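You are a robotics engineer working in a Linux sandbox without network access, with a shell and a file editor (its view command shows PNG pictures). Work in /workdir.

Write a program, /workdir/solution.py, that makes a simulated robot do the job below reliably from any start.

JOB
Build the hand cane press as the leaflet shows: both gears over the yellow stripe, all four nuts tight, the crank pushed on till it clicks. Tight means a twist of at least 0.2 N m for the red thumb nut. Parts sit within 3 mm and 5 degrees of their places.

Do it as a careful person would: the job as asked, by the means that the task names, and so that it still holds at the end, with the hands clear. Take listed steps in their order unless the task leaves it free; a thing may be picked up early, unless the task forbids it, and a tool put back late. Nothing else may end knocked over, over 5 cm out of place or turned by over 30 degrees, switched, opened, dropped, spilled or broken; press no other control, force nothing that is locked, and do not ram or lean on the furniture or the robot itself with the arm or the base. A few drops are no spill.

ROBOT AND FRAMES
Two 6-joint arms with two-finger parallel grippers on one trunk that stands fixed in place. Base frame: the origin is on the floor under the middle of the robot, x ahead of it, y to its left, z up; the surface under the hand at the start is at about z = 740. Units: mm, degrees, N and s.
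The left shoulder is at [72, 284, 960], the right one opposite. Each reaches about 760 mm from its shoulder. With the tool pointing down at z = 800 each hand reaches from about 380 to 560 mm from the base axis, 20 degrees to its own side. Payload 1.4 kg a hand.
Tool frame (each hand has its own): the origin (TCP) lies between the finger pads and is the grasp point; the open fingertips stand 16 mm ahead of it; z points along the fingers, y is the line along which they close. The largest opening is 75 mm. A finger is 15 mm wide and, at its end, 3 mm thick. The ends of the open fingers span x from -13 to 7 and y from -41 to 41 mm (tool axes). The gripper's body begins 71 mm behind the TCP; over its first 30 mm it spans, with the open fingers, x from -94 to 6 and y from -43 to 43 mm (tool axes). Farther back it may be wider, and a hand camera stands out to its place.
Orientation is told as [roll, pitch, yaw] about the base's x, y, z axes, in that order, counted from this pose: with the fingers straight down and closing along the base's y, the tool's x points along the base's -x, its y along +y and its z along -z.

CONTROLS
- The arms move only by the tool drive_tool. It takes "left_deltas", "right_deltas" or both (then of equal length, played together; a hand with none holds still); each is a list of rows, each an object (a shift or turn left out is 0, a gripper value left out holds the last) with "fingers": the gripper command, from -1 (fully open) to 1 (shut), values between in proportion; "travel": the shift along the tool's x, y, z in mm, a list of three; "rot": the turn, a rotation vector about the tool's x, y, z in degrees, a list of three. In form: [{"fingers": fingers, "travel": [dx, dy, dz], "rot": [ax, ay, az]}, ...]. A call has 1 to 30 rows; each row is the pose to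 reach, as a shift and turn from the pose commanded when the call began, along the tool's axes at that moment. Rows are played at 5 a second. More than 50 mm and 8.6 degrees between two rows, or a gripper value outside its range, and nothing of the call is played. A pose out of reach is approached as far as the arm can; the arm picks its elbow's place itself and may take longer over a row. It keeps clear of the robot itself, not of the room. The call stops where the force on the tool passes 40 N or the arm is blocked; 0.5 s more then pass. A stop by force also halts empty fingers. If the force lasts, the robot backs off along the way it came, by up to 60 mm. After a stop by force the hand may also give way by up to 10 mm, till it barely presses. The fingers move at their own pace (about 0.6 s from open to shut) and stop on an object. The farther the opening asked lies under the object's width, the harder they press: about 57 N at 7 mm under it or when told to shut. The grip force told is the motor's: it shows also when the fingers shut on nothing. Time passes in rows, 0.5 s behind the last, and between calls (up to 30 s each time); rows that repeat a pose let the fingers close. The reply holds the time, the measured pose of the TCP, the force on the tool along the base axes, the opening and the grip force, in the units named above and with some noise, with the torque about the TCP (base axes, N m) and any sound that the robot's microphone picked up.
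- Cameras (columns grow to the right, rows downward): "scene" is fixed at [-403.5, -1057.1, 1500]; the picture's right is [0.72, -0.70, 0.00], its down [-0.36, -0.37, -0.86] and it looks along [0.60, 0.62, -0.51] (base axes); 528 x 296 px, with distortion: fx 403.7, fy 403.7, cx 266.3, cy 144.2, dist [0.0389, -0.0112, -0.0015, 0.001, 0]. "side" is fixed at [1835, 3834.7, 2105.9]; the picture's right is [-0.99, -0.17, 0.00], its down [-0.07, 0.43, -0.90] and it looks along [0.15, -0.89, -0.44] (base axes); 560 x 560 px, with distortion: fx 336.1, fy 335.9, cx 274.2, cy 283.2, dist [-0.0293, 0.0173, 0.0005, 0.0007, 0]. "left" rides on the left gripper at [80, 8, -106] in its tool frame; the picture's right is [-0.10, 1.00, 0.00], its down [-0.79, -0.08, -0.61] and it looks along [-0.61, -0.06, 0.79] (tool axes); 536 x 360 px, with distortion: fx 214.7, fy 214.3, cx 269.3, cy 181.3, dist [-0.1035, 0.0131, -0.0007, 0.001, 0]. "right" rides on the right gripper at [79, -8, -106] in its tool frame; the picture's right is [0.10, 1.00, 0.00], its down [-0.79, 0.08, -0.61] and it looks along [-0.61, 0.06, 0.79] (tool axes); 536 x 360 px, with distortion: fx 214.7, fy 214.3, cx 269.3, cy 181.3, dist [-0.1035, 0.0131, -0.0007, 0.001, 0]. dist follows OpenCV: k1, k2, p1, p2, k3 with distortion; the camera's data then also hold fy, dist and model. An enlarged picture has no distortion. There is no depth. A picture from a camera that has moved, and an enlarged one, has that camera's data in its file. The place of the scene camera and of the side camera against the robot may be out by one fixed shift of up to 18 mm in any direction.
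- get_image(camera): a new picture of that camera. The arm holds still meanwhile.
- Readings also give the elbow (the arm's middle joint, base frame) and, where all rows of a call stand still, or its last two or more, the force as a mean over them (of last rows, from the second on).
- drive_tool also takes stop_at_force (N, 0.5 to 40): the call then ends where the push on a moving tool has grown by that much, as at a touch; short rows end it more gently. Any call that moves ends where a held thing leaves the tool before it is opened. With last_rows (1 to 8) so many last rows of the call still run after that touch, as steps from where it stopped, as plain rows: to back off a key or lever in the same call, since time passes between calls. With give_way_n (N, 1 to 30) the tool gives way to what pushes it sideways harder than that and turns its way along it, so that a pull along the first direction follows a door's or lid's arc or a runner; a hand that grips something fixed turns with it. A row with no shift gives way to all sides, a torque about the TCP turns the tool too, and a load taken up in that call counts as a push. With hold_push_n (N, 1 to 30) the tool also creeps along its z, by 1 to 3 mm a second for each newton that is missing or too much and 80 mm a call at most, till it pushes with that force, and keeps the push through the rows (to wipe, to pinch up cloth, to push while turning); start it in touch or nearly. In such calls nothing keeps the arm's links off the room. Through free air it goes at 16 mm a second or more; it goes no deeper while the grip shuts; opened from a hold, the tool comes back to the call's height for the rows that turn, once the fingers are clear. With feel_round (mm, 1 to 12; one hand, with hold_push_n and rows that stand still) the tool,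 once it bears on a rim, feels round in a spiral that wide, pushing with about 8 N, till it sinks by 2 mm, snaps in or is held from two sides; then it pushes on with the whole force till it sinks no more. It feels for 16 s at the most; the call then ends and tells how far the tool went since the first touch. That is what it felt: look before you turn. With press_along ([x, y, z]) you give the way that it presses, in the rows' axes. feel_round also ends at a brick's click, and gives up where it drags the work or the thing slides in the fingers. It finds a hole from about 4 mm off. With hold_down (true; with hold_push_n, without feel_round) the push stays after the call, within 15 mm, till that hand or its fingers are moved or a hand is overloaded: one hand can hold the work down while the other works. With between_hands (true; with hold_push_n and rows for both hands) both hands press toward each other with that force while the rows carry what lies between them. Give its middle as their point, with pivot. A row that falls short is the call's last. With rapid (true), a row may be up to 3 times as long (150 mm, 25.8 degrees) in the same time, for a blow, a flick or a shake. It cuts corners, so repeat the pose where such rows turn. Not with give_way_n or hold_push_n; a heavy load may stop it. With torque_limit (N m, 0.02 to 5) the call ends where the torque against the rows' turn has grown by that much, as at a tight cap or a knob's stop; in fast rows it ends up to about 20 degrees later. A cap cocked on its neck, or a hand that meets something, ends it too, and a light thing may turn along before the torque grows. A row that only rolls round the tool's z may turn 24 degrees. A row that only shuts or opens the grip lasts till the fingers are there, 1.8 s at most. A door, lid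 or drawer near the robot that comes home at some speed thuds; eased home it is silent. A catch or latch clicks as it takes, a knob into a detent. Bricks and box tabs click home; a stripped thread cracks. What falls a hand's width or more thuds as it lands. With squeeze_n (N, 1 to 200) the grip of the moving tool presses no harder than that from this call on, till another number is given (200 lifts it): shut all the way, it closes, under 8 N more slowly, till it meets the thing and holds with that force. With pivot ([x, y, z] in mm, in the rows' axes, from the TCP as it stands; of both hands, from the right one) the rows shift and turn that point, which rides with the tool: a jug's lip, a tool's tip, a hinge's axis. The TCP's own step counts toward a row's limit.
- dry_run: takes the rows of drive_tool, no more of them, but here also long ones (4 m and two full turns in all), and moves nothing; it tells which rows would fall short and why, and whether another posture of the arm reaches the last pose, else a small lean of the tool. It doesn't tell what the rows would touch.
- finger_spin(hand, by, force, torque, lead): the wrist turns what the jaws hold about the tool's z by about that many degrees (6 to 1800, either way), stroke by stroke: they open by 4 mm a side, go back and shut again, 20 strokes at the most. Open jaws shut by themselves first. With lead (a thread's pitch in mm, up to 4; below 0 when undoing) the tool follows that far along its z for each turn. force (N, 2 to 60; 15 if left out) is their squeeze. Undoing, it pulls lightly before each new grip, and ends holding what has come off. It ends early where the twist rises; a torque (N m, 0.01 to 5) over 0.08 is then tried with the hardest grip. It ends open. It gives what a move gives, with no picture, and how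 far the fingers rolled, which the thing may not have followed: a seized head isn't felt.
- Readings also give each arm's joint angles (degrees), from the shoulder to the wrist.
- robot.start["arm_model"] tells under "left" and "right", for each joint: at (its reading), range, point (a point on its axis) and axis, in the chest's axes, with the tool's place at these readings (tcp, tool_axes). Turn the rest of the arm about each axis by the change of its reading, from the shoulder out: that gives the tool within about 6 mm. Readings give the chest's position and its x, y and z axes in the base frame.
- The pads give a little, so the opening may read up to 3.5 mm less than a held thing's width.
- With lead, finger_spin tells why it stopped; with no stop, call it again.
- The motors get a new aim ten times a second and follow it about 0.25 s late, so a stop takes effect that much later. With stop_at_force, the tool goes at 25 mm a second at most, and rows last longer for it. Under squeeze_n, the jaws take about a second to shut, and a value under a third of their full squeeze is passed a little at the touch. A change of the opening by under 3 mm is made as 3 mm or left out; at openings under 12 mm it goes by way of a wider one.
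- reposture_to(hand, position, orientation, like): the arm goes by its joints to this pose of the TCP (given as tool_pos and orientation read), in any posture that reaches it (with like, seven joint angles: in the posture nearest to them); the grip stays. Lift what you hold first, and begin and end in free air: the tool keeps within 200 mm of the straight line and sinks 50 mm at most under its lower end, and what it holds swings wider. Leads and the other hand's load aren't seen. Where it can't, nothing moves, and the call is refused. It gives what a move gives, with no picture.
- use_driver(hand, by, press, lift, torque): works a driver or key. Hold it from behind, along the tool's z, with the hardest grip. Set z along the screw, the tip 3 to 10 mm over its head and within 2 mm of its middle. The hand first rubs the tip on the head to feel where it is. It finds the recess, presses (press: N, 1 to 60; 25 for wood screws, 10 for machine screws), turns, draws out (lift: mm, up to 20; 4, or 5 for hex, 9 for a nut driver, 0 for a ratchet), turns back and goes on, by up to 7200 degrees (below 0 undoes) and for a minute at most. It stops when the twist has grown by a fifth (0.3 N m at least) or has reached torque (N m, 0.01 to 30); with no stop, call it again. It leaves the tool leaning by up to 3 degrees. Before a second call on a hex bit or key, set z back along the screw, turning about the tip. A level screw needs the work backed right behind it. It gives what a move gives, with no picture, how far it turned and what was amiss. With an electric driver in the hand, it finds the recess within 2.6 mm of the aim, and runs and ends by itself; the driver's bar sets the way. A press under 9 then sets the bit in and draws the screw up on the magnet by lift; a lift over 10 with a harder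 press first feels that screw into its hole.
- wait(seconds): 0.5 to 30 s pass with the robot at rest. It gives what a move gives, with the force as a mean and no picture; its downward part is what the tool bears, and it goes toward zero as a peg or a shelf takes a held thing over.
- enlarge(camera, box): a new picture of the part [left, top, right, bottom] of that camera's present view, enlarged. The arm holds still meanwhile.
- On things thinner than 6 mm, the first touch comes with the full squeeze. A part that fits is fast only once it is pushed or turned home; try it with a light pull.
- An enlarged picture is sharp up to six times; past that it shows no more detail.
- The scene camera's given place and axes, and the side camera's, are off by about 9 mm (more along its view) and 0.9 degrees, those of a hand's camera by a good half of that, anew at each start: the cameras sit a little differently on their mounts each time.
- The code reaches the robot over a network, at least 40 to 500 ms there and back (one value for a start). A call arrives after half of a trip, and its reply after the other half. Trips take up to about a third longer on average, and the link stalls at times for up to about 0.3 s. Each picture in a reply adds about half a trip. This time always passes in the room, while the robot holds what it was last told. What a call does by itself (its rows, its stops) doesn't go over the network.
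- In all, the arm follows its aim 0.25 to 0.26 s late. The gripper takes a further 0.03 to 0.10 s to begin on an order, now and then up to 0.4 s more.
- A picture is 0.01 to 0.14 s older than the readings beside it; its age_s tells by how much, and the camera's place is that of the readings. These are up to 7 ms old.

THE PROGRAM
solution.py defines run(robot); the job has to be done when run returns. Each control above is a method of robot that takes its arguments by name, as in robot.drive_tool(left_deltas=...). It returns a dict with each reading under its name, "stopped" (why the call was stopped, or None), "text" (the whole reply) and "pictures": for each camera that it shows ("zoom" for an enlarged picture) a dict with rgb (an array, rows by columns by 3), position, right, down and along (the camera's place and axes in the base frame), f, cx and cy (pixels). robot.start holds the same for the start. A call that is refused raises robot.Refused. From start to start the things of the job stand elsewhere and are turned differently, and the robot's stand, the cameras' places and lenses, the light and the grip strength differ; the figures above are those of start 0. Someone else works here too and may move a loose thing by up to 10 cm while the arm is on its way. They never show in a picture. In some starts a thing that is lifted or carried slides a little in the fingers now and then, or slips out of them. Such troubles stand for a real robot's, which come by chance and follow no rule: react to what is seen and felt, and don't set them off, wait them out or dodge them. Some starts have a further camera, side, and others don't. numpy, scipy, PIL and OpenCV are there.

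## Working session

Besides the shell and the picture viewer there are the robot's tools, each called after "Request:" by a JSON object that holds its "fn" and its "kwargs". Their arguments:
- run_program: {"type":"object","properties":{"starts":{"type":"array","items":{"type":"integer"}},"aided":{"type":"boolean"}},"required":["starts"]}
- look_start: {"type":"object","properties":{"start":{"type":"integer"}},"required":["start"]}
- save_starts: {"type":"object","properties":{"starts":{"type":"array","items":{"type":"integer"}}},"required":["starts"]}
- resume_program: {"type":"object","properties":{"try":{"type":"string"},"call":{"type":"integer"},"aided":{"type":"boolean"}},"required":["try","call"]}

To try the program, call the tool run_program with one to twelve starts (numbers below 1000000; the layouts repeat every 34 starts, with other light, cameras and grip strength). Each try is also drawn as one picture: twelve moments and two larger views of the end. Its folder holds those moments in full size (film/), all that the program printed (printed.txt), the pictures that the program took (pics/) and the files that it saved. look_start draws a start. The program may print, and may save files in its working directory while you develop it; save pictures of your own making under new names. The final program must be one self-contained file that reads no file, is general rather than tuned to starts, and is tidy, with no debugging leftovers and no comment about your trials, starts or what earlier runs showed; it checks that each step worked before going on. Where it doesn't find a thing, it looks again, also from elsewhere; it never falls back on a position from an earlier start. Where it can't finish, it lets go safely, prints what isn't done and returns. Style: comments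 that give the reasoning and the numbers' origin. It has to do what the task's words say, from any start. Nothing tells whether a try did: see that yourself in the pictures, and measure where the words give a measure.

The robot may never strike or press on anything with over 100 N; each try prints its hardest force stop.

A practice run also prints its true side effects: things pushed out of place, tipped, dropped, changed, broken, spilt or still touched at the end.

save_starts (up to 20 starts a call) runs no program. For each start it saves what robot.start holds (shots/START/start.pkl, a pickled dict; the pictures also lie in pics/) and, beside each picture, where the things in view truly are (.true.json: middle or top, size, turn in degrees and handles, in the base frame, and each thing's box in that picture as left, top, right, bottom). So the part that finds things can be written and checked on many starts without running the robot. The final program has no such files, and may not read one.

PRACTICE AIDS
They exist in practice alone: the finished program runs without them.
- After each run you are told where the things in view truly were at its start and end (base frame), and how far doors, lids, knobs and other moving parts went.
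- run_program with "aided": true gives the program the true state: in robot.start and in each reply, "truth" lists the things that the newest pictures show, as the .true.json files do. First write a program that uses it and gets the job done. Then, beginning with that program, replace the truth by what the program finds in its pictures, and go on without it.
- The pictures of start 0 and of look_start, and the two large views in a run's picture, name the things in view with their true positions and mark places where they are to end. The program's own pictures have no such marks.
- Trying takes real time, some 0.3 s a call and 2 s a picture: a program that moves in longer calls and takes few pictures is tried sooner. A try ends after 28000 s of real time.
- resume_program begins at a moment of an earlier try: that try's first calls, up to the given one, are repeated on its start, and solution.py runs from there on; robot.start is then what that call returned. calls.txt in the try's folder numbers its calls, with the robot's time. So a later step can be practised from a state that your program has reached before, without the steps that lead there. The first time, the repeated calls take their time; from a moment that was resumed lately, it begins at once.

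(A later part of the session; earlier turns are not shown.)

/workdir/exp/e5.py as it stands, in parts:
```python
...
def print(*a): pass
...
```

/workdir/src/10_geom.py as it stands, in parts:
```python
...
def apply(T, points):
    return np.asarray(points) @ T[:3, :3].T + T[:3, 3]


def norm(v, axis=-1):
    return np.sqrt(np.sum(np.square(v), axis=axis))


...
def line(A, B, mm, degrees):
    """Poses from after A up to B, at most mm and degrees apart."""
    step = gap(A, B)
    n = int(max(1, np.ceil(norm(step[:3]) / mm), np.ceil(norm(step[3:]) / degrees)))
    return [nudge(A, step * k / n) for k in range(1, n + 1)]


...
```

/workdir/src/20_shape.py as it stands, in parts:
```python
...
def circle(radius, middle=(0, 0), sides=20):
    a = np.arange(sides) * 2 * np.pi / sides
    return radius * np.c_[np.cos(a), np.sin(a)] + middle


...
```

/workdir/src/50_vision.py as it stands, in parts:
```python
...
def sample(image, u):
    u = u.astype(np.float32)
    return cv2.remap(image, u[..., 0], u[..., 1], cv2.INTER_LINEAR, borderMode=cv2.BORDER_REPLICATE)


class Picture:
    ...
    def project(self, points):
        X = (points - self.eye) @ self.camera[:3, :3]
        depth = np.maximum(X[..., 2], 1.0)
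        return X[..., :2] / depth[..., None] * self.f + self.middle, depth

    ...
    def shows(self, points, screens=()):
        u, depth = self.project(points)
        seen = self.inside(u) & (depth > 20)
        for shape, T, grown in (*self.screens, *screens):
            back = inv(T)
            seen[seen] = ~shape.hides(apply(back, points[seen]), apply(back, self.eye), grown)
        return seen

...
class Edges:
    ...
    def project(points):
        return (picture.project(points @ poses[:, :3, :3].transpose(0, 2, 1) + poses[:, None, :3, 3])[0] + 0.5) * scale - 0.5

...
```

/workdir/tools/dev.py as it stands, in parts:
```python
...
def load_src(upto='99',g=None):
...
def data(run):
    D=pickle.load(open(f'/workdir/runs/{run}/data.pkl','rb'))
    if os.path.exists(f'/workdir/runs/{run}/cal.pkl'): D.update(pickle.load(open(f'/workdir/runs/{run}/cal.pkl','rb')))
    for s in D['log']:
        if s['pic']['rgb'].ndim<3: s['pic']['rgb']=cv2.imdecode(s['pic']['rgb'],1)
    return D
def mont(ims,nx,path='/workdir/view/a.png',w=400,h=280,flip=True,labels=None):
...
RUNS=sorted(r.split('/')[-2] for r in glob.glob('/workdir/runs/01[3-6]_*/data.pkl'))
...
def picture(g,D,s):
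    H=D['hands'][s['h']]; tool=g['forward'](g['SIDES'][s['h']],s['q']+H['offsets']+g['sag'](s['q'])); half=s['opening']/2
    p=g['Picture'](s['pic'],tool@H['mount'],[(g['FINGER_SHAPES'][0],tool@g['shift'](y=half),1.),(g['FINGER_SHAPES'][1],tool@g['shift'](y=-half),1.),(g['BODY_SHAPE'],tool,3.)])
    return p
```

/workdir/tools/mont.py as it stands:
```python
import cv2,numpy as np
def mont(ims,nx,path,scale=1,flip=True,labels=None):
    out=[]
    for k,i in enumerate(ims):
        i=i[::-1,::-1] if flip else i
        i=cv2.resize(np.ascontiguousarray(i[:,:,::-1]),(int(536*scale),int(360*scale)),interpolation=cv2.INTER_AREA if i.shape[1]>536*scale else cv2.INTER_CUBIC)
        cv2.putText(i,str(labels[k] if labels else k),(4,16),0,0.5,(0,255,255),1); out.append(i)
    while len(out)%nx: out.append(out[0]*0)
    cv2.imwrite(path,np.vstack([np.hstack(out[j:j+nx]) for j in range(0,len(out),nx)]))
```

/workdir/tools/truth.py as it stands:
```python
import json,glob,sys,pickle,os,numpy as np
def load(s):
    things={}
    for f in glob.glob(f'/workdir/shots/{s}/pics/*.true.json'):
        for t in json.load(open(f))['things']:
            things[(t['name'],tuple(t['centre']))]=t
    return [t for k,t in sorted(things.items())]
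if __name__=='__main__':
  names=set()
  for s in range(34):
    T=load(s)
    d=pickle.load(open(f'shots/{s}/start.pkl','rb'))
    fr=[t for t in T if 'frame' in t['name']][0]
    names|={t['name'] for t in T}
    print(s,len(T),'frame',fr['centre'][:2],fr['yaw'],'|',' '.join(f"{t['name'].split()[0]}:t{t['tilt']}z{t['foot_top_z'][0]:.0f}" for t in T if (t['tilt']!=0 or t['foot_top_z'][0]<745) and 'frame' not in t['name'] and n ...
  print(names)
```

View /workdir/view/a.png

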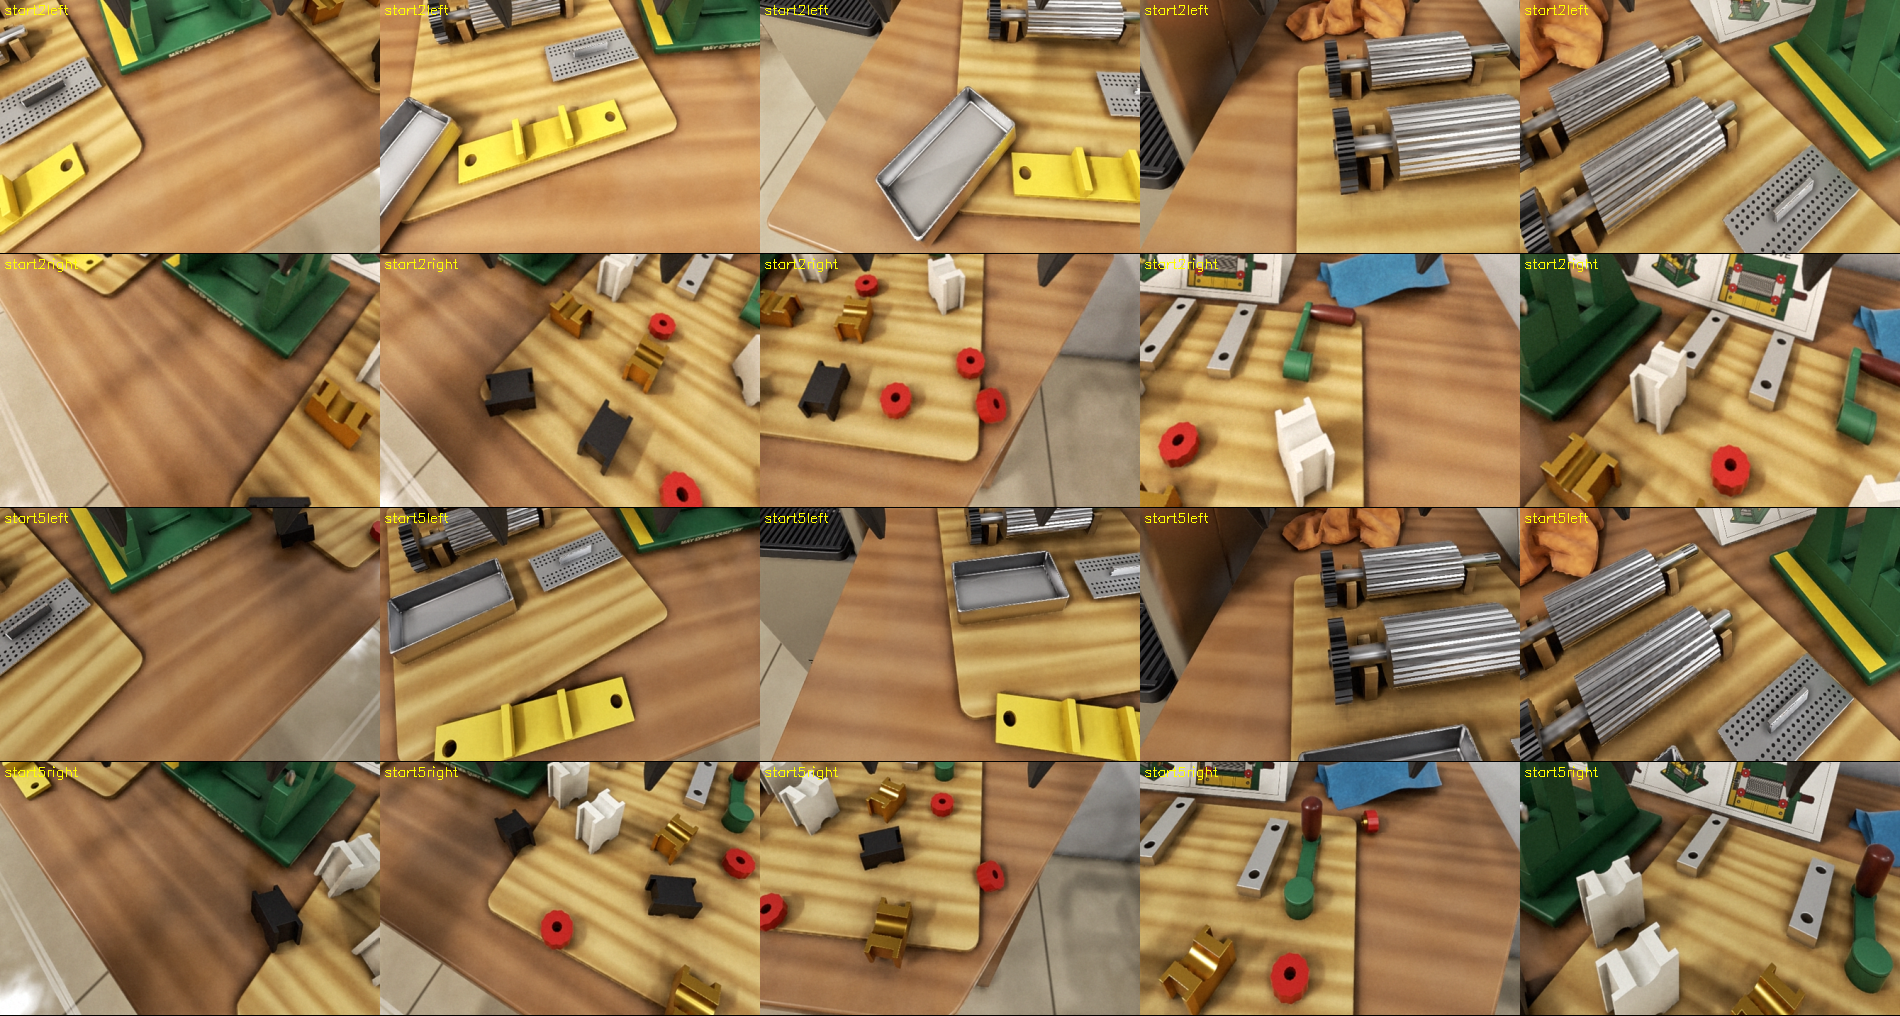

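```bash
cd /workdir; cat > /tmp/v.py <<'E'
import sys; sys.path.insert(0,'/workdir/tools')
from dev import *
ims=[];lab=[]
for r in RUNS:
    D=data(r)
    for s in D['log']:
        if s['tag']=='part' and 'nut' in s['true']['name']: ims.append(s['pic']['rgb']); lab.append(r[4:]+s['h'])
print(len(ims))
mont(ims[:80],10,w=190,h=127,labels=lab)
E
python3 /tmp/v.py; python3 - <<'E'
import sys; sys.path.insert(0,'/workdir/tools')
from truth import load
for s in range(34):
    T=load(s); print(s,[ (t['name'].split()[0],t['tilt'],t['foot_top_z']) for t in T if t['tilt']!=0 and 'roller' not in t['name']])
E
```

```text
84
0 [('brass', 20, [740.0, 775.0]), ('red', 90, [735.0, 770.0])]
1 [('white', 90, [740.0, 765.0])]
2 [('juice', 8, [740.0, 782.0]), ('red', 42, [734.0, 769.0])]
3 [('feed', 12, [740.0, 774.0]), ('red', 45, [737.0, 766.0])]
4 [('brass', 26, [740.0, 776.0])]
5 [('black', 16, [740.0, 776.0]), ('feed', 9, [740.0, 774.0]), ('red', 90, [735.0, 770.0])]
6 []
7 []
8 [('feed', 19, [740.0, 774.0])]
9 [('feed', 8, [740.0, 776.0]), ('red', 36, [735.0, 767.0]), ('white', 16, [740.0, 803.0]), ('white', 90, [740.0, 765.0])]
10 [('brass', 21, [740.0, 775.0]), ('white', 16, [740.0, 803.0])]
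11 []
12 [('brass', 56, [740.0, 777.0])]
13 [('feed', 13, [740.0, 779.0])]
14 [('white', 16, [740.0, 803.0])]
15 [('black', 16, [740.0, 776.0]), ('feed', 7, [740.0, 778.0])]
16 []
17 [('brass', 20, [740.0, 781.0]), ('feed', 11, [740.0, 774.0]), ('juice', 5, [740.0, 777.0])]
18 [('white', 16, [740.0, 803.0])]
19 []
20 [('brass', 15, [740.0, 778.0]), ('feed', 11, [740.0, 773.0]), ('red', 39, [734.0, 768.0])]
21 [('feed', 10, [740.0, 774.0]), ('red', 42, [737.0, 766.0]), ('white', 90, [740.0, 765.0])]
22 [('red', 90, [740.0, 765.0]), ('red', 35, [734.0, 767.0]), ('white', 16, [740.0, 803.0])]
23 [('red', 15, [737.0, 762.0])]
24 []
25 [('black', 16, [740.0, 776.0]), ('white', 90, [740.0, 765.0])]
26 []
27 []
28 [('black', 90, [740.0, 765.0])]
29 [('brass', 12, [740.0, 776.0])]
30 [('black', 90, [740.0, 765.0]), ('feed', 18, [740.0, 776.0])]
31 []
32 [('juice', 5, [740.0, 777.0])]
33 [('juice', 8, [740.0, 774.0])]
```

View /workdir/view/a.png

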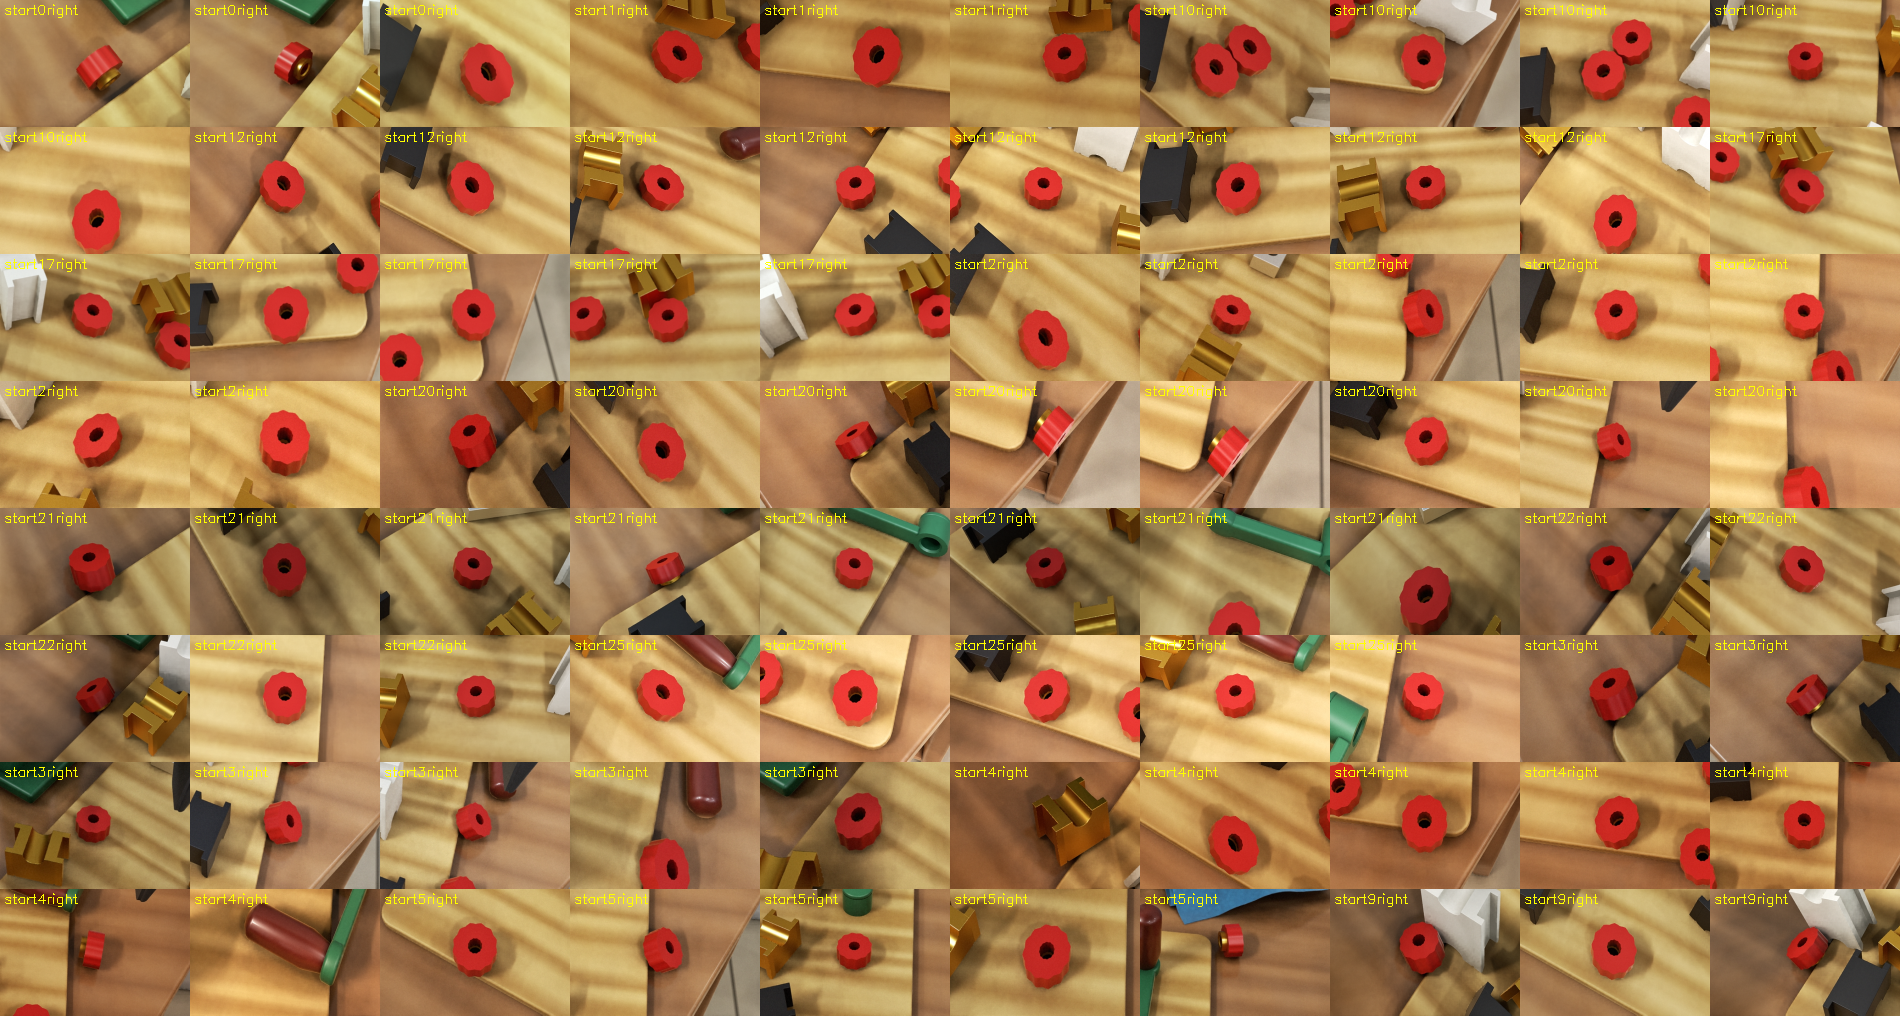

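```bash
cd /workdir; cat > /tmp/c.py <<'E'
import sys; sys.path.insert(0,'/workdir/tools')
from dev import *
px=pickle.load(open('/tmp/px.pkl','rb'))
print(len(px),px[0][2].keys(),px[1][2].keys())
cols={'table':(120,120,120),'board':(0,200,200)}
keys=sorted({k for _,_,d in px for k in d})
pal=[(255,255,255),(0,165,255),(255,0,255),(0,255,255),(255,255,0),(255,128,0),(0,0,255),(0,255,0),(128,128,255),(128,0,128),(0,128,128),(128,255,128),(200,200,200)]
ims=[]
for k in keys:
    im=np.zeros((300,600,3),np.uint8)
    for r,h,d in px:
        if k not in d or 'table' not in d or len(d[k])==0: continue
        g=np.array([160,117,80])/np.median(d['table'],0)
        c=np.array(d[k],float)*g+6
        if len(c)>1500: c=c[np.random.choice(len(c),1500)]
        x=np.log(c[:,0]/c[:,1]); y=np.log(c[:,1]/c[:,2]); v=c.max(1)
        for a,b,w,cc in zip(x,y,v,c):
            col=tuple(int(min(255,t)) for t in cc[::-1]*1.3+20)
            cv2.circle(im,(int(100+a*100),int(250-b*120)),0,col); cv2.circle(im,(int(300+w),int(250-b*120)),0,col)
    for t in (0,0.5,1,1.5): cv2.line(im,(0,int(250-t*120)),(600,int(250-t*120)),(40,40,40)); cv2.line(im,(int(100+t*100),0),(int(100+t*100),300),(40,40,40))
    for t in (0,50,100,150,200,250): cv2.line(im,(300+t,0),(300+t,300),(40,40,40))
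    ims.append(im[:,:,::-1])
mont(ims,3,w=600,h=300,flip=False,labels=keys)
E
python3 /tmp/c.py
```

```text
28 dict_keys(['table', 'brass', 'clamp', 'hand', 'pulp', 'white', 'long-shafted', 'short-shafted', 'board', 'juice', 'feed']) dict_keys(['table', 'clamp', 'hand', 'juice', 'long-shafted', 'pulp', 'short-shafted', 'white', 'brass', 'feed', 'board', 'black', 'red'])
```

View /workdir/view/a.png

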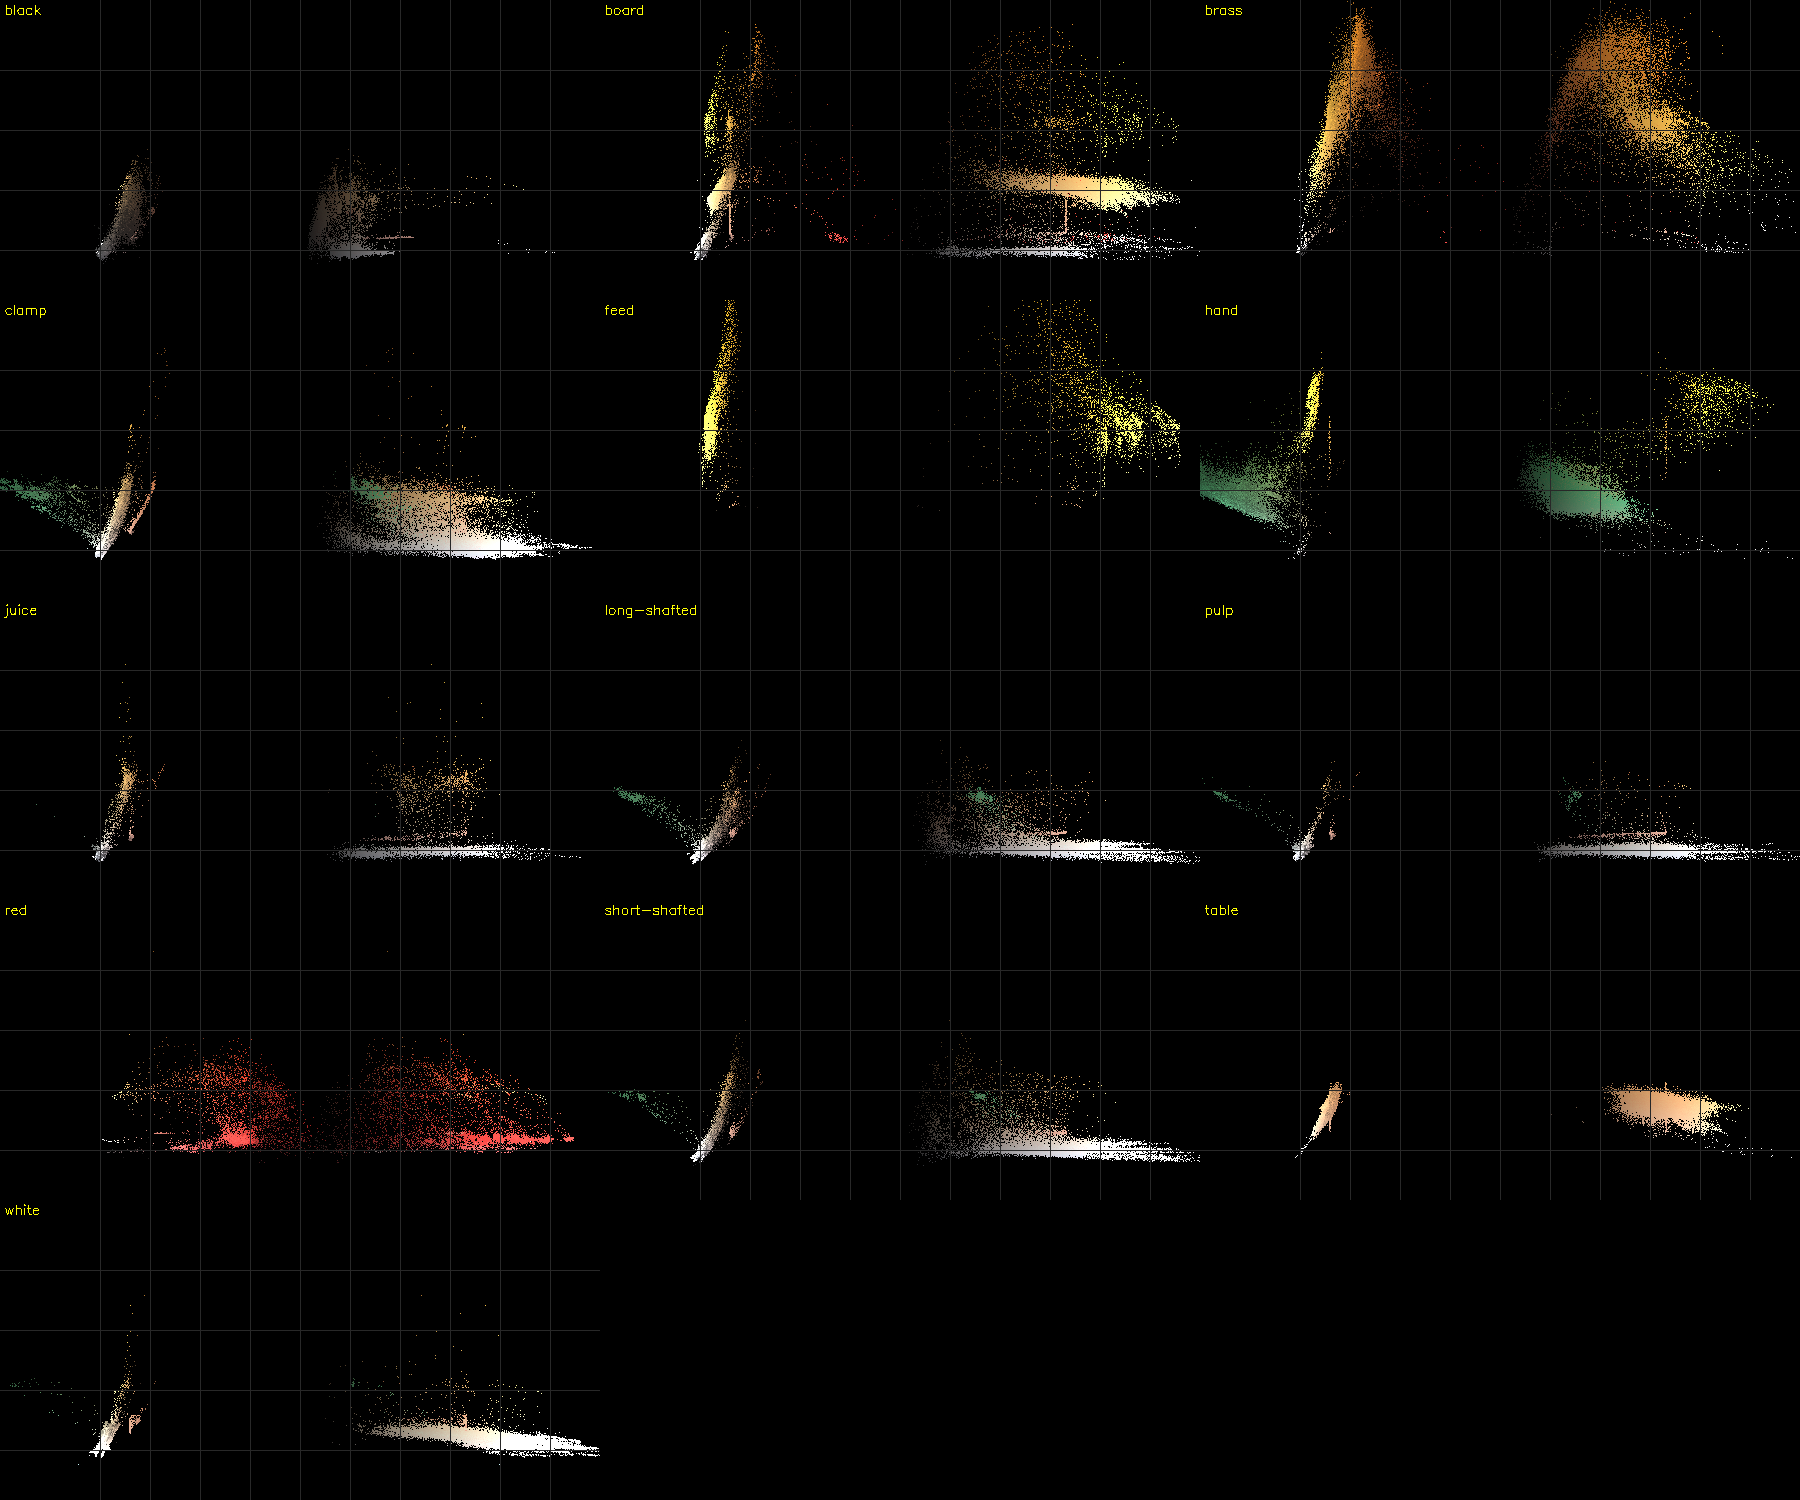

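```bash
cd /workdir; cat > /tmp/o.py <<'E'
import sys; sys.path.insert(0,'/workdir/tools')
from dev import *
load_src('60',globals())
ims=[];lab=[]
xs=np.arange(-560,560,2.);ys=np.arange(220,-340,-2.)
for r in RUNS[:12]:
    D=data(r); F=D['F']
    G=np.stack(np.meshgrid(xs,ys),-1); P=apply(F,np.dstack([G,np.full(G.shape[:2],8.)]).reshape(-1,3))
    im=np.zeros((len(P),3)); best=np.full(len(P),1e9)
    for s in D['log']:
        if s['tag'] in('survey','wide'):
            p=picture(globals(),D,s); u,d=p.project(P); ok=p.shows(P); c=d/p.f*norm(P-p.eye)/np.abs(p.eye[2]-748)
            ok&=c<best; best[ok]=c[ok]; col=sample(p.rgb,u.reshape(*G.shape)).reshape(-1,3); im[ok]=col[ok]
    im=im.reshape(*G.shape[:2],3).astype(np.uint8).copy()
    for x in range(-500,501,100):
        for y in range(-300,201,100): cv2.circle(im,(int((x+560)/2),int((220-y)/2)),1,(0,255,255),-1)
    ims.append(im); lab.append(r[4:]+str(F[:2,3].round())+str(np.degrees(np.arctan2(F[1,0],F[0,0])).round()))
mont(ims,3,w=560,h=280,flip=False,labels=lab)
E
python3 /tmp/o.py
```

```text
(no output)
```

View /workdir/view/a.png

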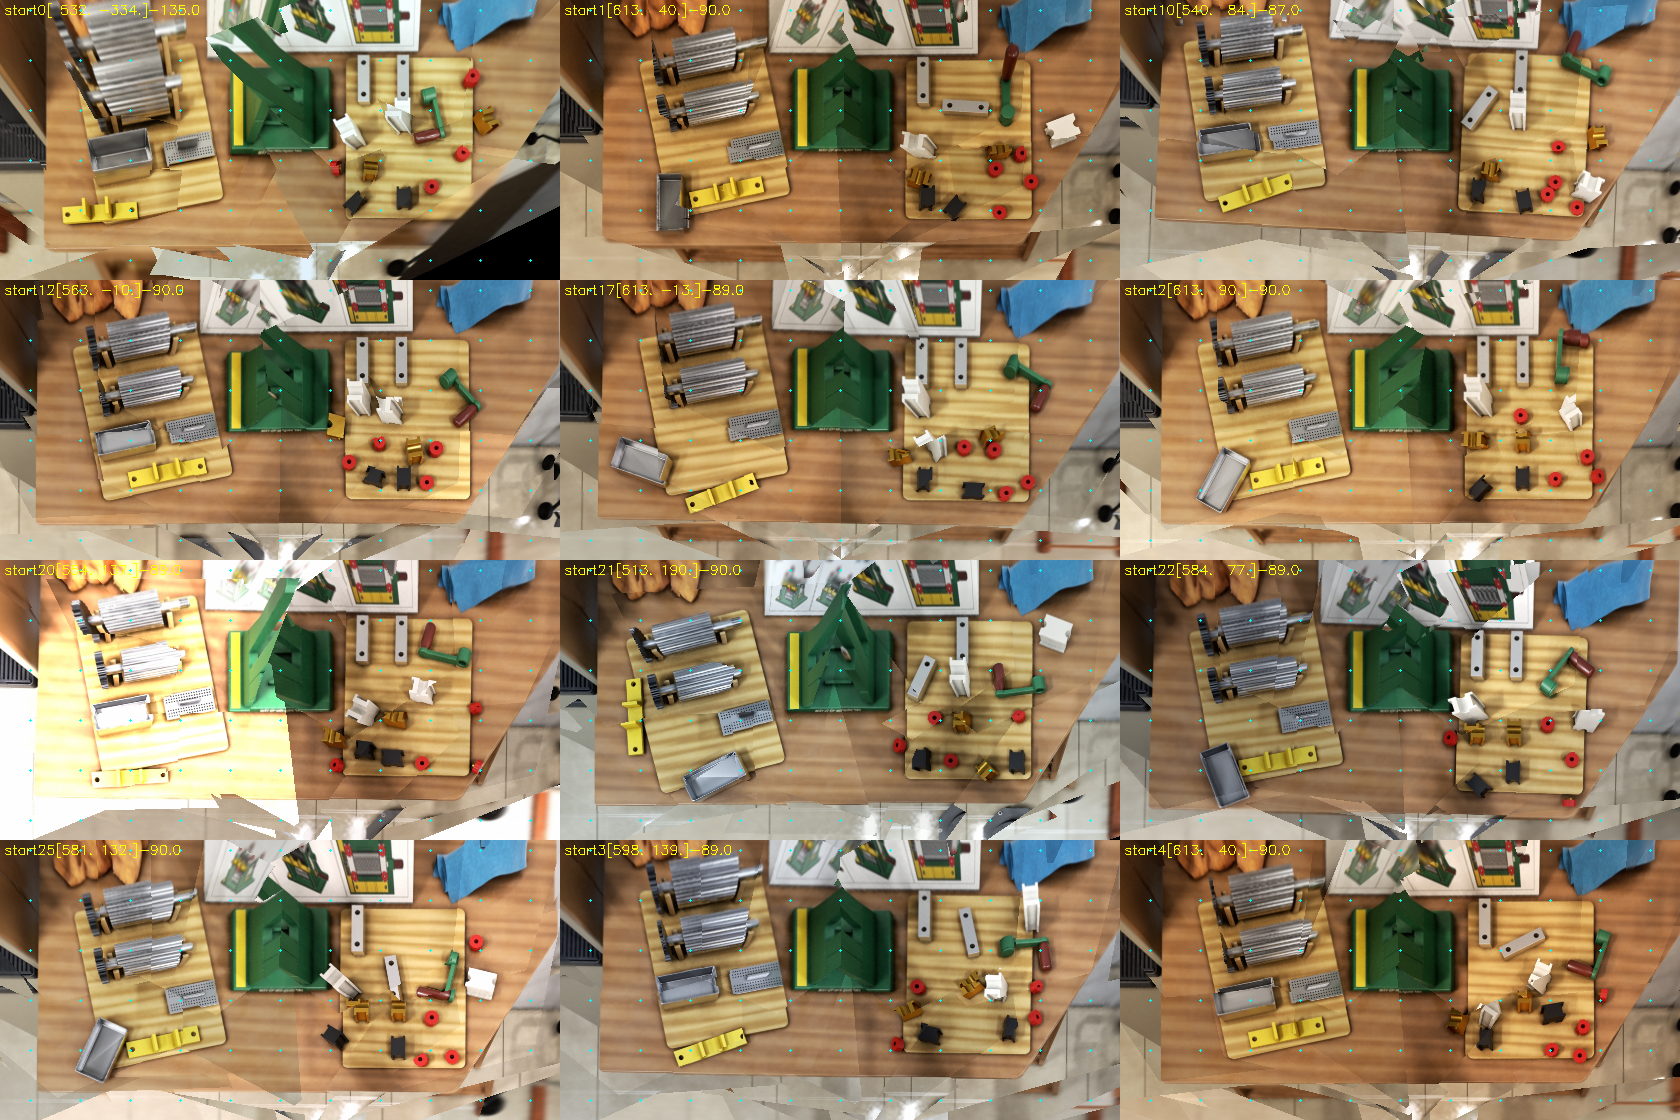

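```bash
cd /workdir; ls runs/0{04,05,06,07,08,09,10,11,12}*/ | head -60; python3 - <<'E'
import cv2,glob
import numpy as np
fs=sorted(glob.glob('/workdir/runs/012_start1/film/*'))
print(fs, cv2.imread(fs[0]).shape)
E
```

```text
runs/004_start1/:
a_right.png
calls.txt
film
film.png
leaf_zoom.png
pics
printed.txt
solution.py

runs/005_start1/:
b_right.png
calls.txt
film
film.png
pics
printed.txt
solution.py

runs/006_start1/:
calls.txt
film
film.png
leafR.png
leafR_w.png
partsL.png
partsL2.png
partsL2_w.png
partsL_w.png
partsR.png
partsR2.png
partsR2_w.png
partsR_w.png
pics
printed.txt
solution.py

runs/007_start1/:
calls.txt
film
film.png
left.pkl
pics
printed.txt
right.pkl
solution.py

runs/007_start6/:
calls.txt
film
film.png
left.pkl
pics
printed.txt
right.pkl
solution.py

runs/008_start1/:
calls.txt
film
['/workdir/runs/012_start1/film/00_0s.png', '/workdir/runs/012_start1/film/01_0s.png', '/workdir/runs/012_start1/film/02_6s.png', '/workdir/runs/012_start1/film/03_6s.png', '/workdir/runs/012_start1/film/04_13s.png', '/workdir/runs/012_start1/film/05_13s.png', '/workdir/runs/012_start1/film/06_19s.png', '/workdir/runs/012_start1/film/07_19s.png', '/workdir/runs/012_start1/film/08_24s.png', '/workdir/runs/012_start1/film/09_24s.png', '/workdir/runs/012_start1/film/10_24s.png', '/workdir/runs/012_start1/film/11_24s.png'] (400, 640, 3)
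```

View /workdir/runs/014_start2/film.png

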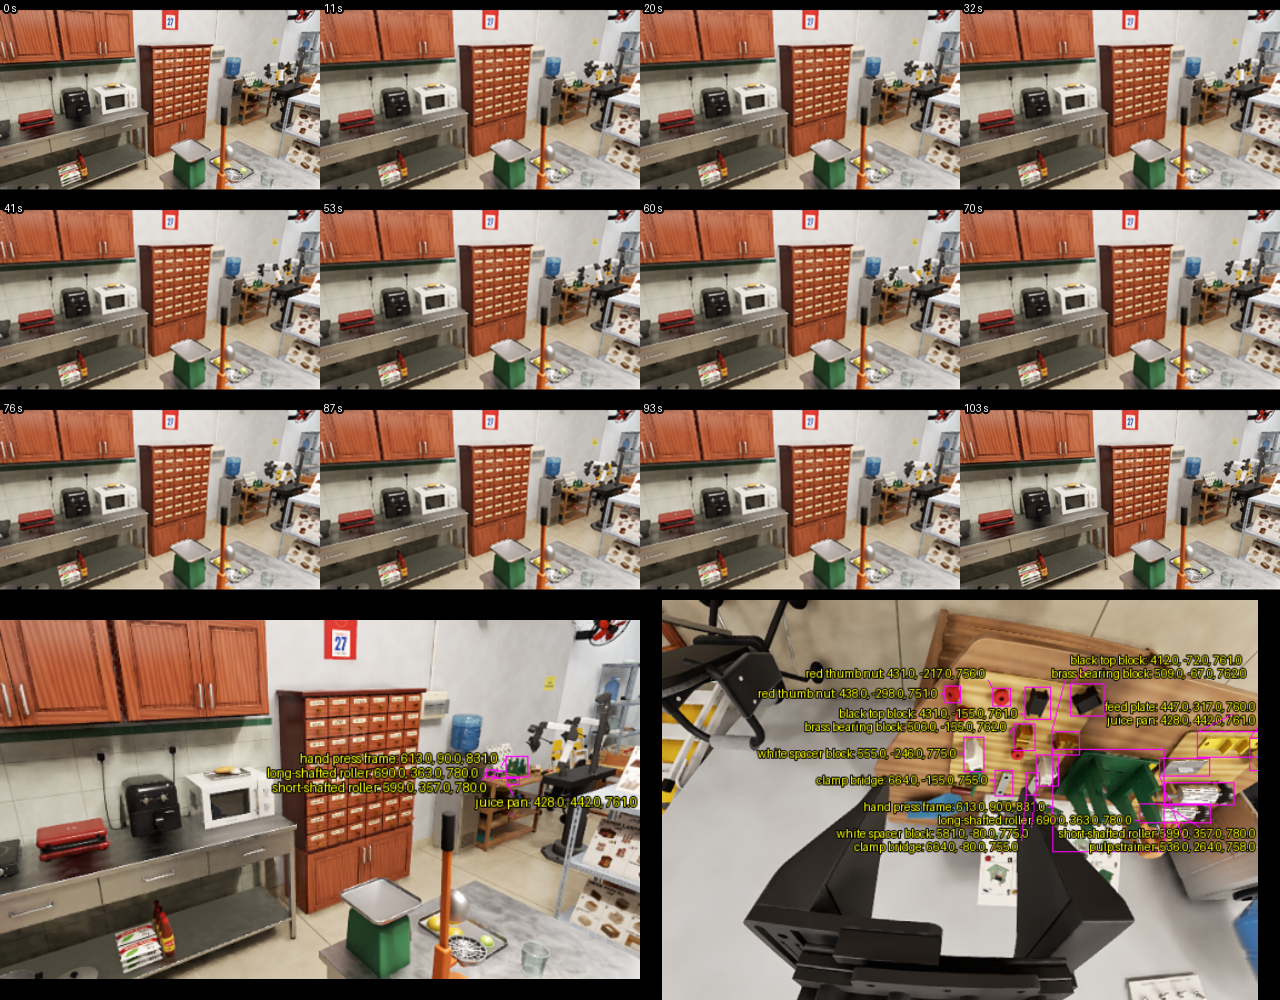

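```bash
cd /workdir; ls runs/0{08,09,10,11,12}*/ runs/012_start1/pics runs/011_start1/pics runs/010_start1/pics| tr '\n' ' '; cat exp/e3.py exp/e4.py
```

```text
runs/008_start1/: calls.txt film film.png pics printed.txt solution.py  runs/008_start11/: calls.txt film film.png pics printed.txt solution.py  runs/009_start1/: calls.txt film film.png pics printed.txt shots.pkl solution.py  runs/009_start11/: calls.txt film film.png pics printed.txt shots.pkl solution.py  runs/010_start1/: calls.txt film film.png pics printed.txt shots.pkl solution.py  runs/010_start1/pics: 000_left.json 000_left.png 000_right.json 000_right.png 000_scene.json 000_scene.png 000_side.json 000_side.png 003_zoom.json 003_zoom.png 004_zoom.json 004_zoom.png 006_zoom.json 006_zoom.png 007_zoom.json 007_zoom.png 010_zoom.json 010_zoom.png 011_zoom.json 011_zoom.png 013_zoom.json 013_zoom.png 014_zoom.json 014_zoom.png 016_zoom.json 016_zoom.png 017_zoom.json 017_zoom.png 020_right.json 020_right.png 021_zoom.json 021_zoom.png 022_zoom.json 022_zoom.png 023_zoom.json 023_zoom.png 024_zoom.json 024_zoom.png 025_zoom.json 025_zoom.png 026_zoom.json 026_zoom.png 027_zoom.json 027_zoom.png 028_zoom.json 028_zoom.png 030_right.json 030_right.png 031_zoom.json 031_zoom.png 032_zoom.json 032_zoom.png 033_zoom.json 033_zoom.png 035_zoom.json 035_zoom.png 036_zoom.json 036_zoom.png 037_zoom.json 037_zoom.png 038_zoom.json 038_zoom.png 039_zoom.json 039_zoom.png 040_zoom.json 040_zoom.png 041_zoom.json 041_zoom.png 042_zoom.json 042_zoom.png 043_zoom.json 043_zoom.png 045_right.json 045_right.png 046_zoom.json 046_zoom.png 047_zoom.json 047_zoom.png 048_zoom.json 048_zoom.png 049_zoom.json 049_zoom.png 050_zoom.json 050_zoom.png 051_zoom.json 051_zoom.png 053_zoom.json 053_zoom.png 054_zoom.json 054_zoom.png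 055_zoom.json 055_zoom.png 057_right.json 057_right.png 058_zoom.json 058_zoom.png 059_zoom.json 059_zoom.png 060_zoom.json 060_zoom.png 061_zoom.json 061_zoom.png 062_zoom.json 062_zoom.png 063_zoom.json 063_zoom.png 064_zoom.json 064_zoom.png 065_zoom.json 065_zoom.png 068_right.json 068_right.png 069_zoom.json 069_zoom.png 070_zoom.json 070_zoom.png 071_zoom.json 071_zoom.png 072_zoom.json 072_zoom.png 073_zoom.json 073_zoom.png 074_zoom.json 074_zoom.png 075_zoom.json 075_zoom.png 076_zoom.json 076_zoom.png 077_zoom.json 077_zoom.png 078_zoom.json 078_zoom.png 079_zoom.json 079_zoom.png 080_zoom.json 080_zoom.png 082_right.json 082_right.png 083_zoom.json 083_zoom.png 085_zoom.json 085_zoom.png 086_zoom.json 086_zoom.png 087_zoom.json 087_zoom.png 088_zoom.json 088_zoom.png 089_zoom.json 089_zoom.png 090_zoom.json 090_zoom.png 091_zoom.json 091_zoom.png 092_zoom.json 092_zoom.png 093_zoom.json 093_zoom.png 095_right.json 095_right.png 096_zoom.json 096_zoom.png 098_zoom.json 098_zoom.png 099_zoom.json 099_zoom.png 100_zoom.json 100_zoom.png 101_zoom.json 101_zoom.png 102_zoom.json 102_zoom.png 103_zoom.json 103_zoom.png 104_zoom.json 104_zoom.png 105_zoom.json 105_zoom.png 106_zoom.json 106_zoom.png 107_zoom.json 107_zoom.png 110_right.json 110_right.png 111_zoom.json 111_zoom.png 112_zoom.json 112_zoom.png 113_zoom.json 113_zoom.png 114_zoom.json 114_zoom.png 115_zoom.json 115_zoom.png 116_zoom.json 116_zoom.png 117_zoom.json 117_zoom.png 118_zoom.json 118_zoom.png 121_right.json 121_right.png 122_zoom.json 122_zoom.png 123_zoom.json 123_zoom.png 124_zoom.json 124_zoom.png 125_zoom.json 125_zoom.png 126_zoom.json 126_zoom.png 127_zoom.json 127_zoom.png 128_zoom.json 128_zoom.png 129_zoom.json 129_zoom.png 130_zoom.json 130_zoom.png 131_zoom.json 131_zoom.png 132_zoom.json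 132_zoom.png 133_zoom.json 133_zoom.png 135_right.json 135_right.png 136_zoom.json 136_zoom.png 137_zoom.json 137_zoom.png 139_zoom.json 139_zoom.png 140_zoom.json 140_zoom.png 141_zoom.json 141_zoom.png 142_zoom.json 142_zoom.png 143_zoom.json 143_zoom.png 144_zoom.json 144_zoom.png 145_zoom.json 145_zoom.png 146_zoom.json 146_zoom.png 148_right.json 148_right.png 149_zoom.json 149_zoom.png 151_zoom.json 151_zoom.png 152_zoom.json 152_zoom.png 153_zoom.json 153_zoom.png 154_zoom.json 154_zoom.png 155_zoom.json 155_zoom.png 156_zoom.json 156_zoom.png 157_zoom.json 157_zoom.png 158_zoom.json 158_zoom.png 159_zoom.json 159_zoom.png 160_zoom.json 160_zoom.png 162_right.json 162_right.png 163_zoom.json 163_zoom.png 164_zoom.json 164_zoom.png 165_zoom.json 165_zoom.png 166_zoom.json 166_zoom.png 168_zoom.json 168_zoom.png 169_zoom.json 169_zoom.png 170_zoom.json 170_zoom.png 171_zoom.json 171_zoom.png 172_zoom.json 172_zoom.png 176_zoom.json 176_zoom.png 177_zoom.json 177_zoom.png 180_zoom.json 180_zoom.png 181_zoom.json 181_zoom.png 183_zoom.json 183_zoom.png 184_zoom.json 184_zoom.png 186_zoom.json 186_zoom.png 187_zoom.json 187_zoom.png 190_zoom.json 190_zoom.png 191_zoom.json 191_zoom.png 194_left.json 194_left.png 195_zoom.json 195_zoom.png 196_zoom.json 196_zoom.png 197_zoom.json 197_zoom.png 198_zoom.json 198_zoom.png 199_zoom.json 199_zoom.png 200_zoom.json 200_zoom.png 203_left.json 203_left.png 204_zoom.json 204_zoom.png 205_zoom.json 205_zoom.png 206_zoom.json 206_zoom.png 207_zoom.json 207_zoom.png 208_zoom.json 208_zoom.png 211_left.json 211_left.png 212_zoom.json 212_zoom.png 213_zoom.json 213_zoom.png 214_zoom.json 214_zoom.png 215_zoom.json 215_zoom.png 217_left.json 217_left.png 218_zoom.json 218_zoom.png 219_zoom.json 219_zoom.png 220_zoom.json 220_zoom.png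 221_zoom.json 221_zoom.png 224_left.json 224_left.png 225_zoom.json 225_zoom.png 226_zoom.json 226_zoom.png 227_zoom.json 227_zoom.png 228_zoom.json 228_zoom.png 231_left.json 231_left.png 232_zoom.json 232_zoom.png 233_zoom.json 233_zoom.png 234_zoom.json 234_zoom.png 235_zoom.json 235_zoom.png 236_zoom.json 236_zoom.png 237_zoom.json 237_zoom.png 240_left.json 240_left.png 241_zoom.json 241_zoom.png 242_zoom.json 242_zoom.png 243_zoom.json 243_zoom.png 244_zoom.json 244_zoom.png 246_left.json 246_left.png 247_zoom.json 247_zoom.png 248_zoom.json 248_zoom.png 249_zoom.json 249_zoom.png 250_zoom.json 250_zoom.png 251_zoom.json 251_zoom.png 254_left.json 254_left.png 255_zoom.json 255_zoom.png 256_zoom.json 256_zoom.png 257_zoom.json 257_zoom.png 258_zoom.json 258_zoom.png 260_left.json 260_left.png 261_zoom.json 261_zoom.png 262_zoom.json 262_zoom.png 263_zoom.json 263_zoom.png 264_zoom.json 264_zoom.png 265_zoom.json 265_zoom.png 268_left.json 268_left.png 269_zoom.json 269_zoom.png 270_zoom.json 270_zoom.png 271_zoom.json 271_zoom.png 272_zoom.json 272_zoom.png 274_left.json 274_left.png 275_zoom.json 275_zoom.png 276_zoom.json 276_zoom.png 277_zoom.json 277_zoom.png 278_zoom.json 278_zoom.png 279_zoom.json 279_zoom.png 285_left.json 285_left.png 286_zoom.json 286_zoom.png 289_left.json 289_left.png 290_zoom.json 290_zoom.png 294_left.json 294_left.png 295_zoom.json 295_zoom.png 298_left.json 298_left.png 299_zoom.json 299_zoom.png  runs/010_start16/: calls.txt film film.png pics printed.txt shots.pkl solution.py  runs/011_start1/: pics  runs/011_start1/pics: 000_left.json 000_left.png 000_right.json 000_right.png 000_scene.json 000_scene.png 000_side.json 000_side.png  runs/012_start1/: calls.txt film film.png pics printed.txt solution.py  runs/012_start1/pics: 000_left.json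 000_left.png 000_right.json 000_right.png 000_scene.json 000_scene.png 000_side.json 000_side.png 004_right.json 004_right.png 006_right.json 006_right.png 018_right.json 018_right.png 022_right.json 022_right.png def run(robot):
    tr=robot.start['truth']
    F=np.array([t for t in tr if 'frame' in t['name']][0]['centre'])
    S=Shots(robot); rng=np.random.default_rng(2)
    AA={h:Arm(robot,h) for h in SIDE}
    def zoombox(A,b,tag):
        r=robot.enlarge(camera=A.h,box=b); S.L.append(dict(tag=tag,h=A.h,pic=r['pictures']['zoom'],r={k:v for k,v in A.r.items() if k not in('pictures','text')}))
    for h in('right','left'):
        A=AA[h]; sg=SIDE[h]
        A.repo(P([400,sg*380,1020],[0,-55,0]))
        for f in (-1,-0.4,0.3,1,-1):
            A.rows([A.cmd]*3,f=f); print(f,A.r[h+'_opening'],A.r[h+'_finger_force'])
            zoombox(A,[0,0,536,360],'fing_w'); zoombox(A,[150,100,390,260],'fing')
        mine=[t for t in tr if 'frame' not in t['name'] and sg*(t['centre'][1]-F[1])>0]
        if h=='right': mine.append(dict(name='crank',centre=[F[0]+10,F[1]-340,770],size=[110,30,60]))
        C=np.mean([t['centre'] for t in mine],0)
        poses=[]
        while len(poses)<12:
            az=rng.uniform(-75,75); el=rng.uniform(15,80)
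            T=aimpose(h,C+np.r_[rng.normal(0,50,2),0],rng.uniform(200,330),az,el,rng.uniform(-30,30))
            if not ok(ik(h,T)): continue
            d=T[:3,3]-F; cam=(T@[80,0,-106,1])[:3]
            if T[2,3]<860 or cam[2]<870 or (max(abs(d[0]),abs(d[1]))<190 and T[2,3]<985) or T[0,3]<300 or (sg*(cam[1]-F[1])<170 and cam[2]<985): continue
            poses.append((az,T))
        poses.sort(key=lambda a:a[0])
        for az,T in poses:
            A.goq(T); w=S.wide(A,'w'); zoombox(A,[60,0,476,280],'wz')
            for t in mine:
                u=project(w,t['centre'])[0]
                if 60<u[0]<476 and 15<u[1]<200 and np.dot(np.array(t['centre'])-w['position'],w['along'])>60:
                    S.zoom(A,t['centre'],np.linalg.norm(t['size'])/2*.75+22,t['name']); S.L[-1]['true']=t
        A.repo(P([300,sg*400,1000],[0,-10,0]))
    # the right gripper, seen by the left camera
    R,Lf=AA['right'],AA['left']
    for o,dz in (([0,-45,0],0),([0,-45,60],0),([0,-45,-40],0),([60,-45,0],0),([0,-85,70],0)):
        T=P([400,-70,1060],o)
        if not ok(ik('right',T)): print('no',o); continue
        R.goq(T); X=(R.T()@[-10,0,-60,1])[:3]
        T2=aimpose('left',X,300,-75,15,0)
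        if not ok(ik('left',T2)): print('no2',ik('left',T2)); continue
        Lf.goq(T2); S.wide(Lf,'gw'); S.zoom(Lf,X,130,'grip')
    S.save()
def run(robot):
    tr=robot.start['truth']
    t=[t for t in tr if 'frame' in t['name']][0]
    F=pose([t['centre'][0],t['centre'][1],740],rot('z',t['yaw']))
    A=Arm(robot,'right'); S=Shots(robot)
    G=F@pose([64,-60,62],rot('z',90)@ori2R([0,-50,0]))
    print(ik('right',G))
    pre=G@pose([0,0,-90])
    A.goq(pose([0,0,120])@pre); A.goq(pre); S.wide(A); A.go(G,15); S.wide(A)
    A.rows([A.cmd]*5,f=1); print(A.r['text'])
    for k in range(10):
        A.go(pose([-16,0,0])@A.cmd,8)
        print(k,A.T()[:3,3],A.cmd[:3,3]-A.T()[:3,3],A.r['right_contact_force'],A.r['right_ft_torque'],A.r['right_orientation'],A.r['right_opening'])
        if A.r['stopped']: break
    S.wide(A)
    A.cmd=A.cmd; A.rows([A.cmd]*4,f=-1); A.go(A.cmd@pose([0,0,-90])); S.wide(A)
```

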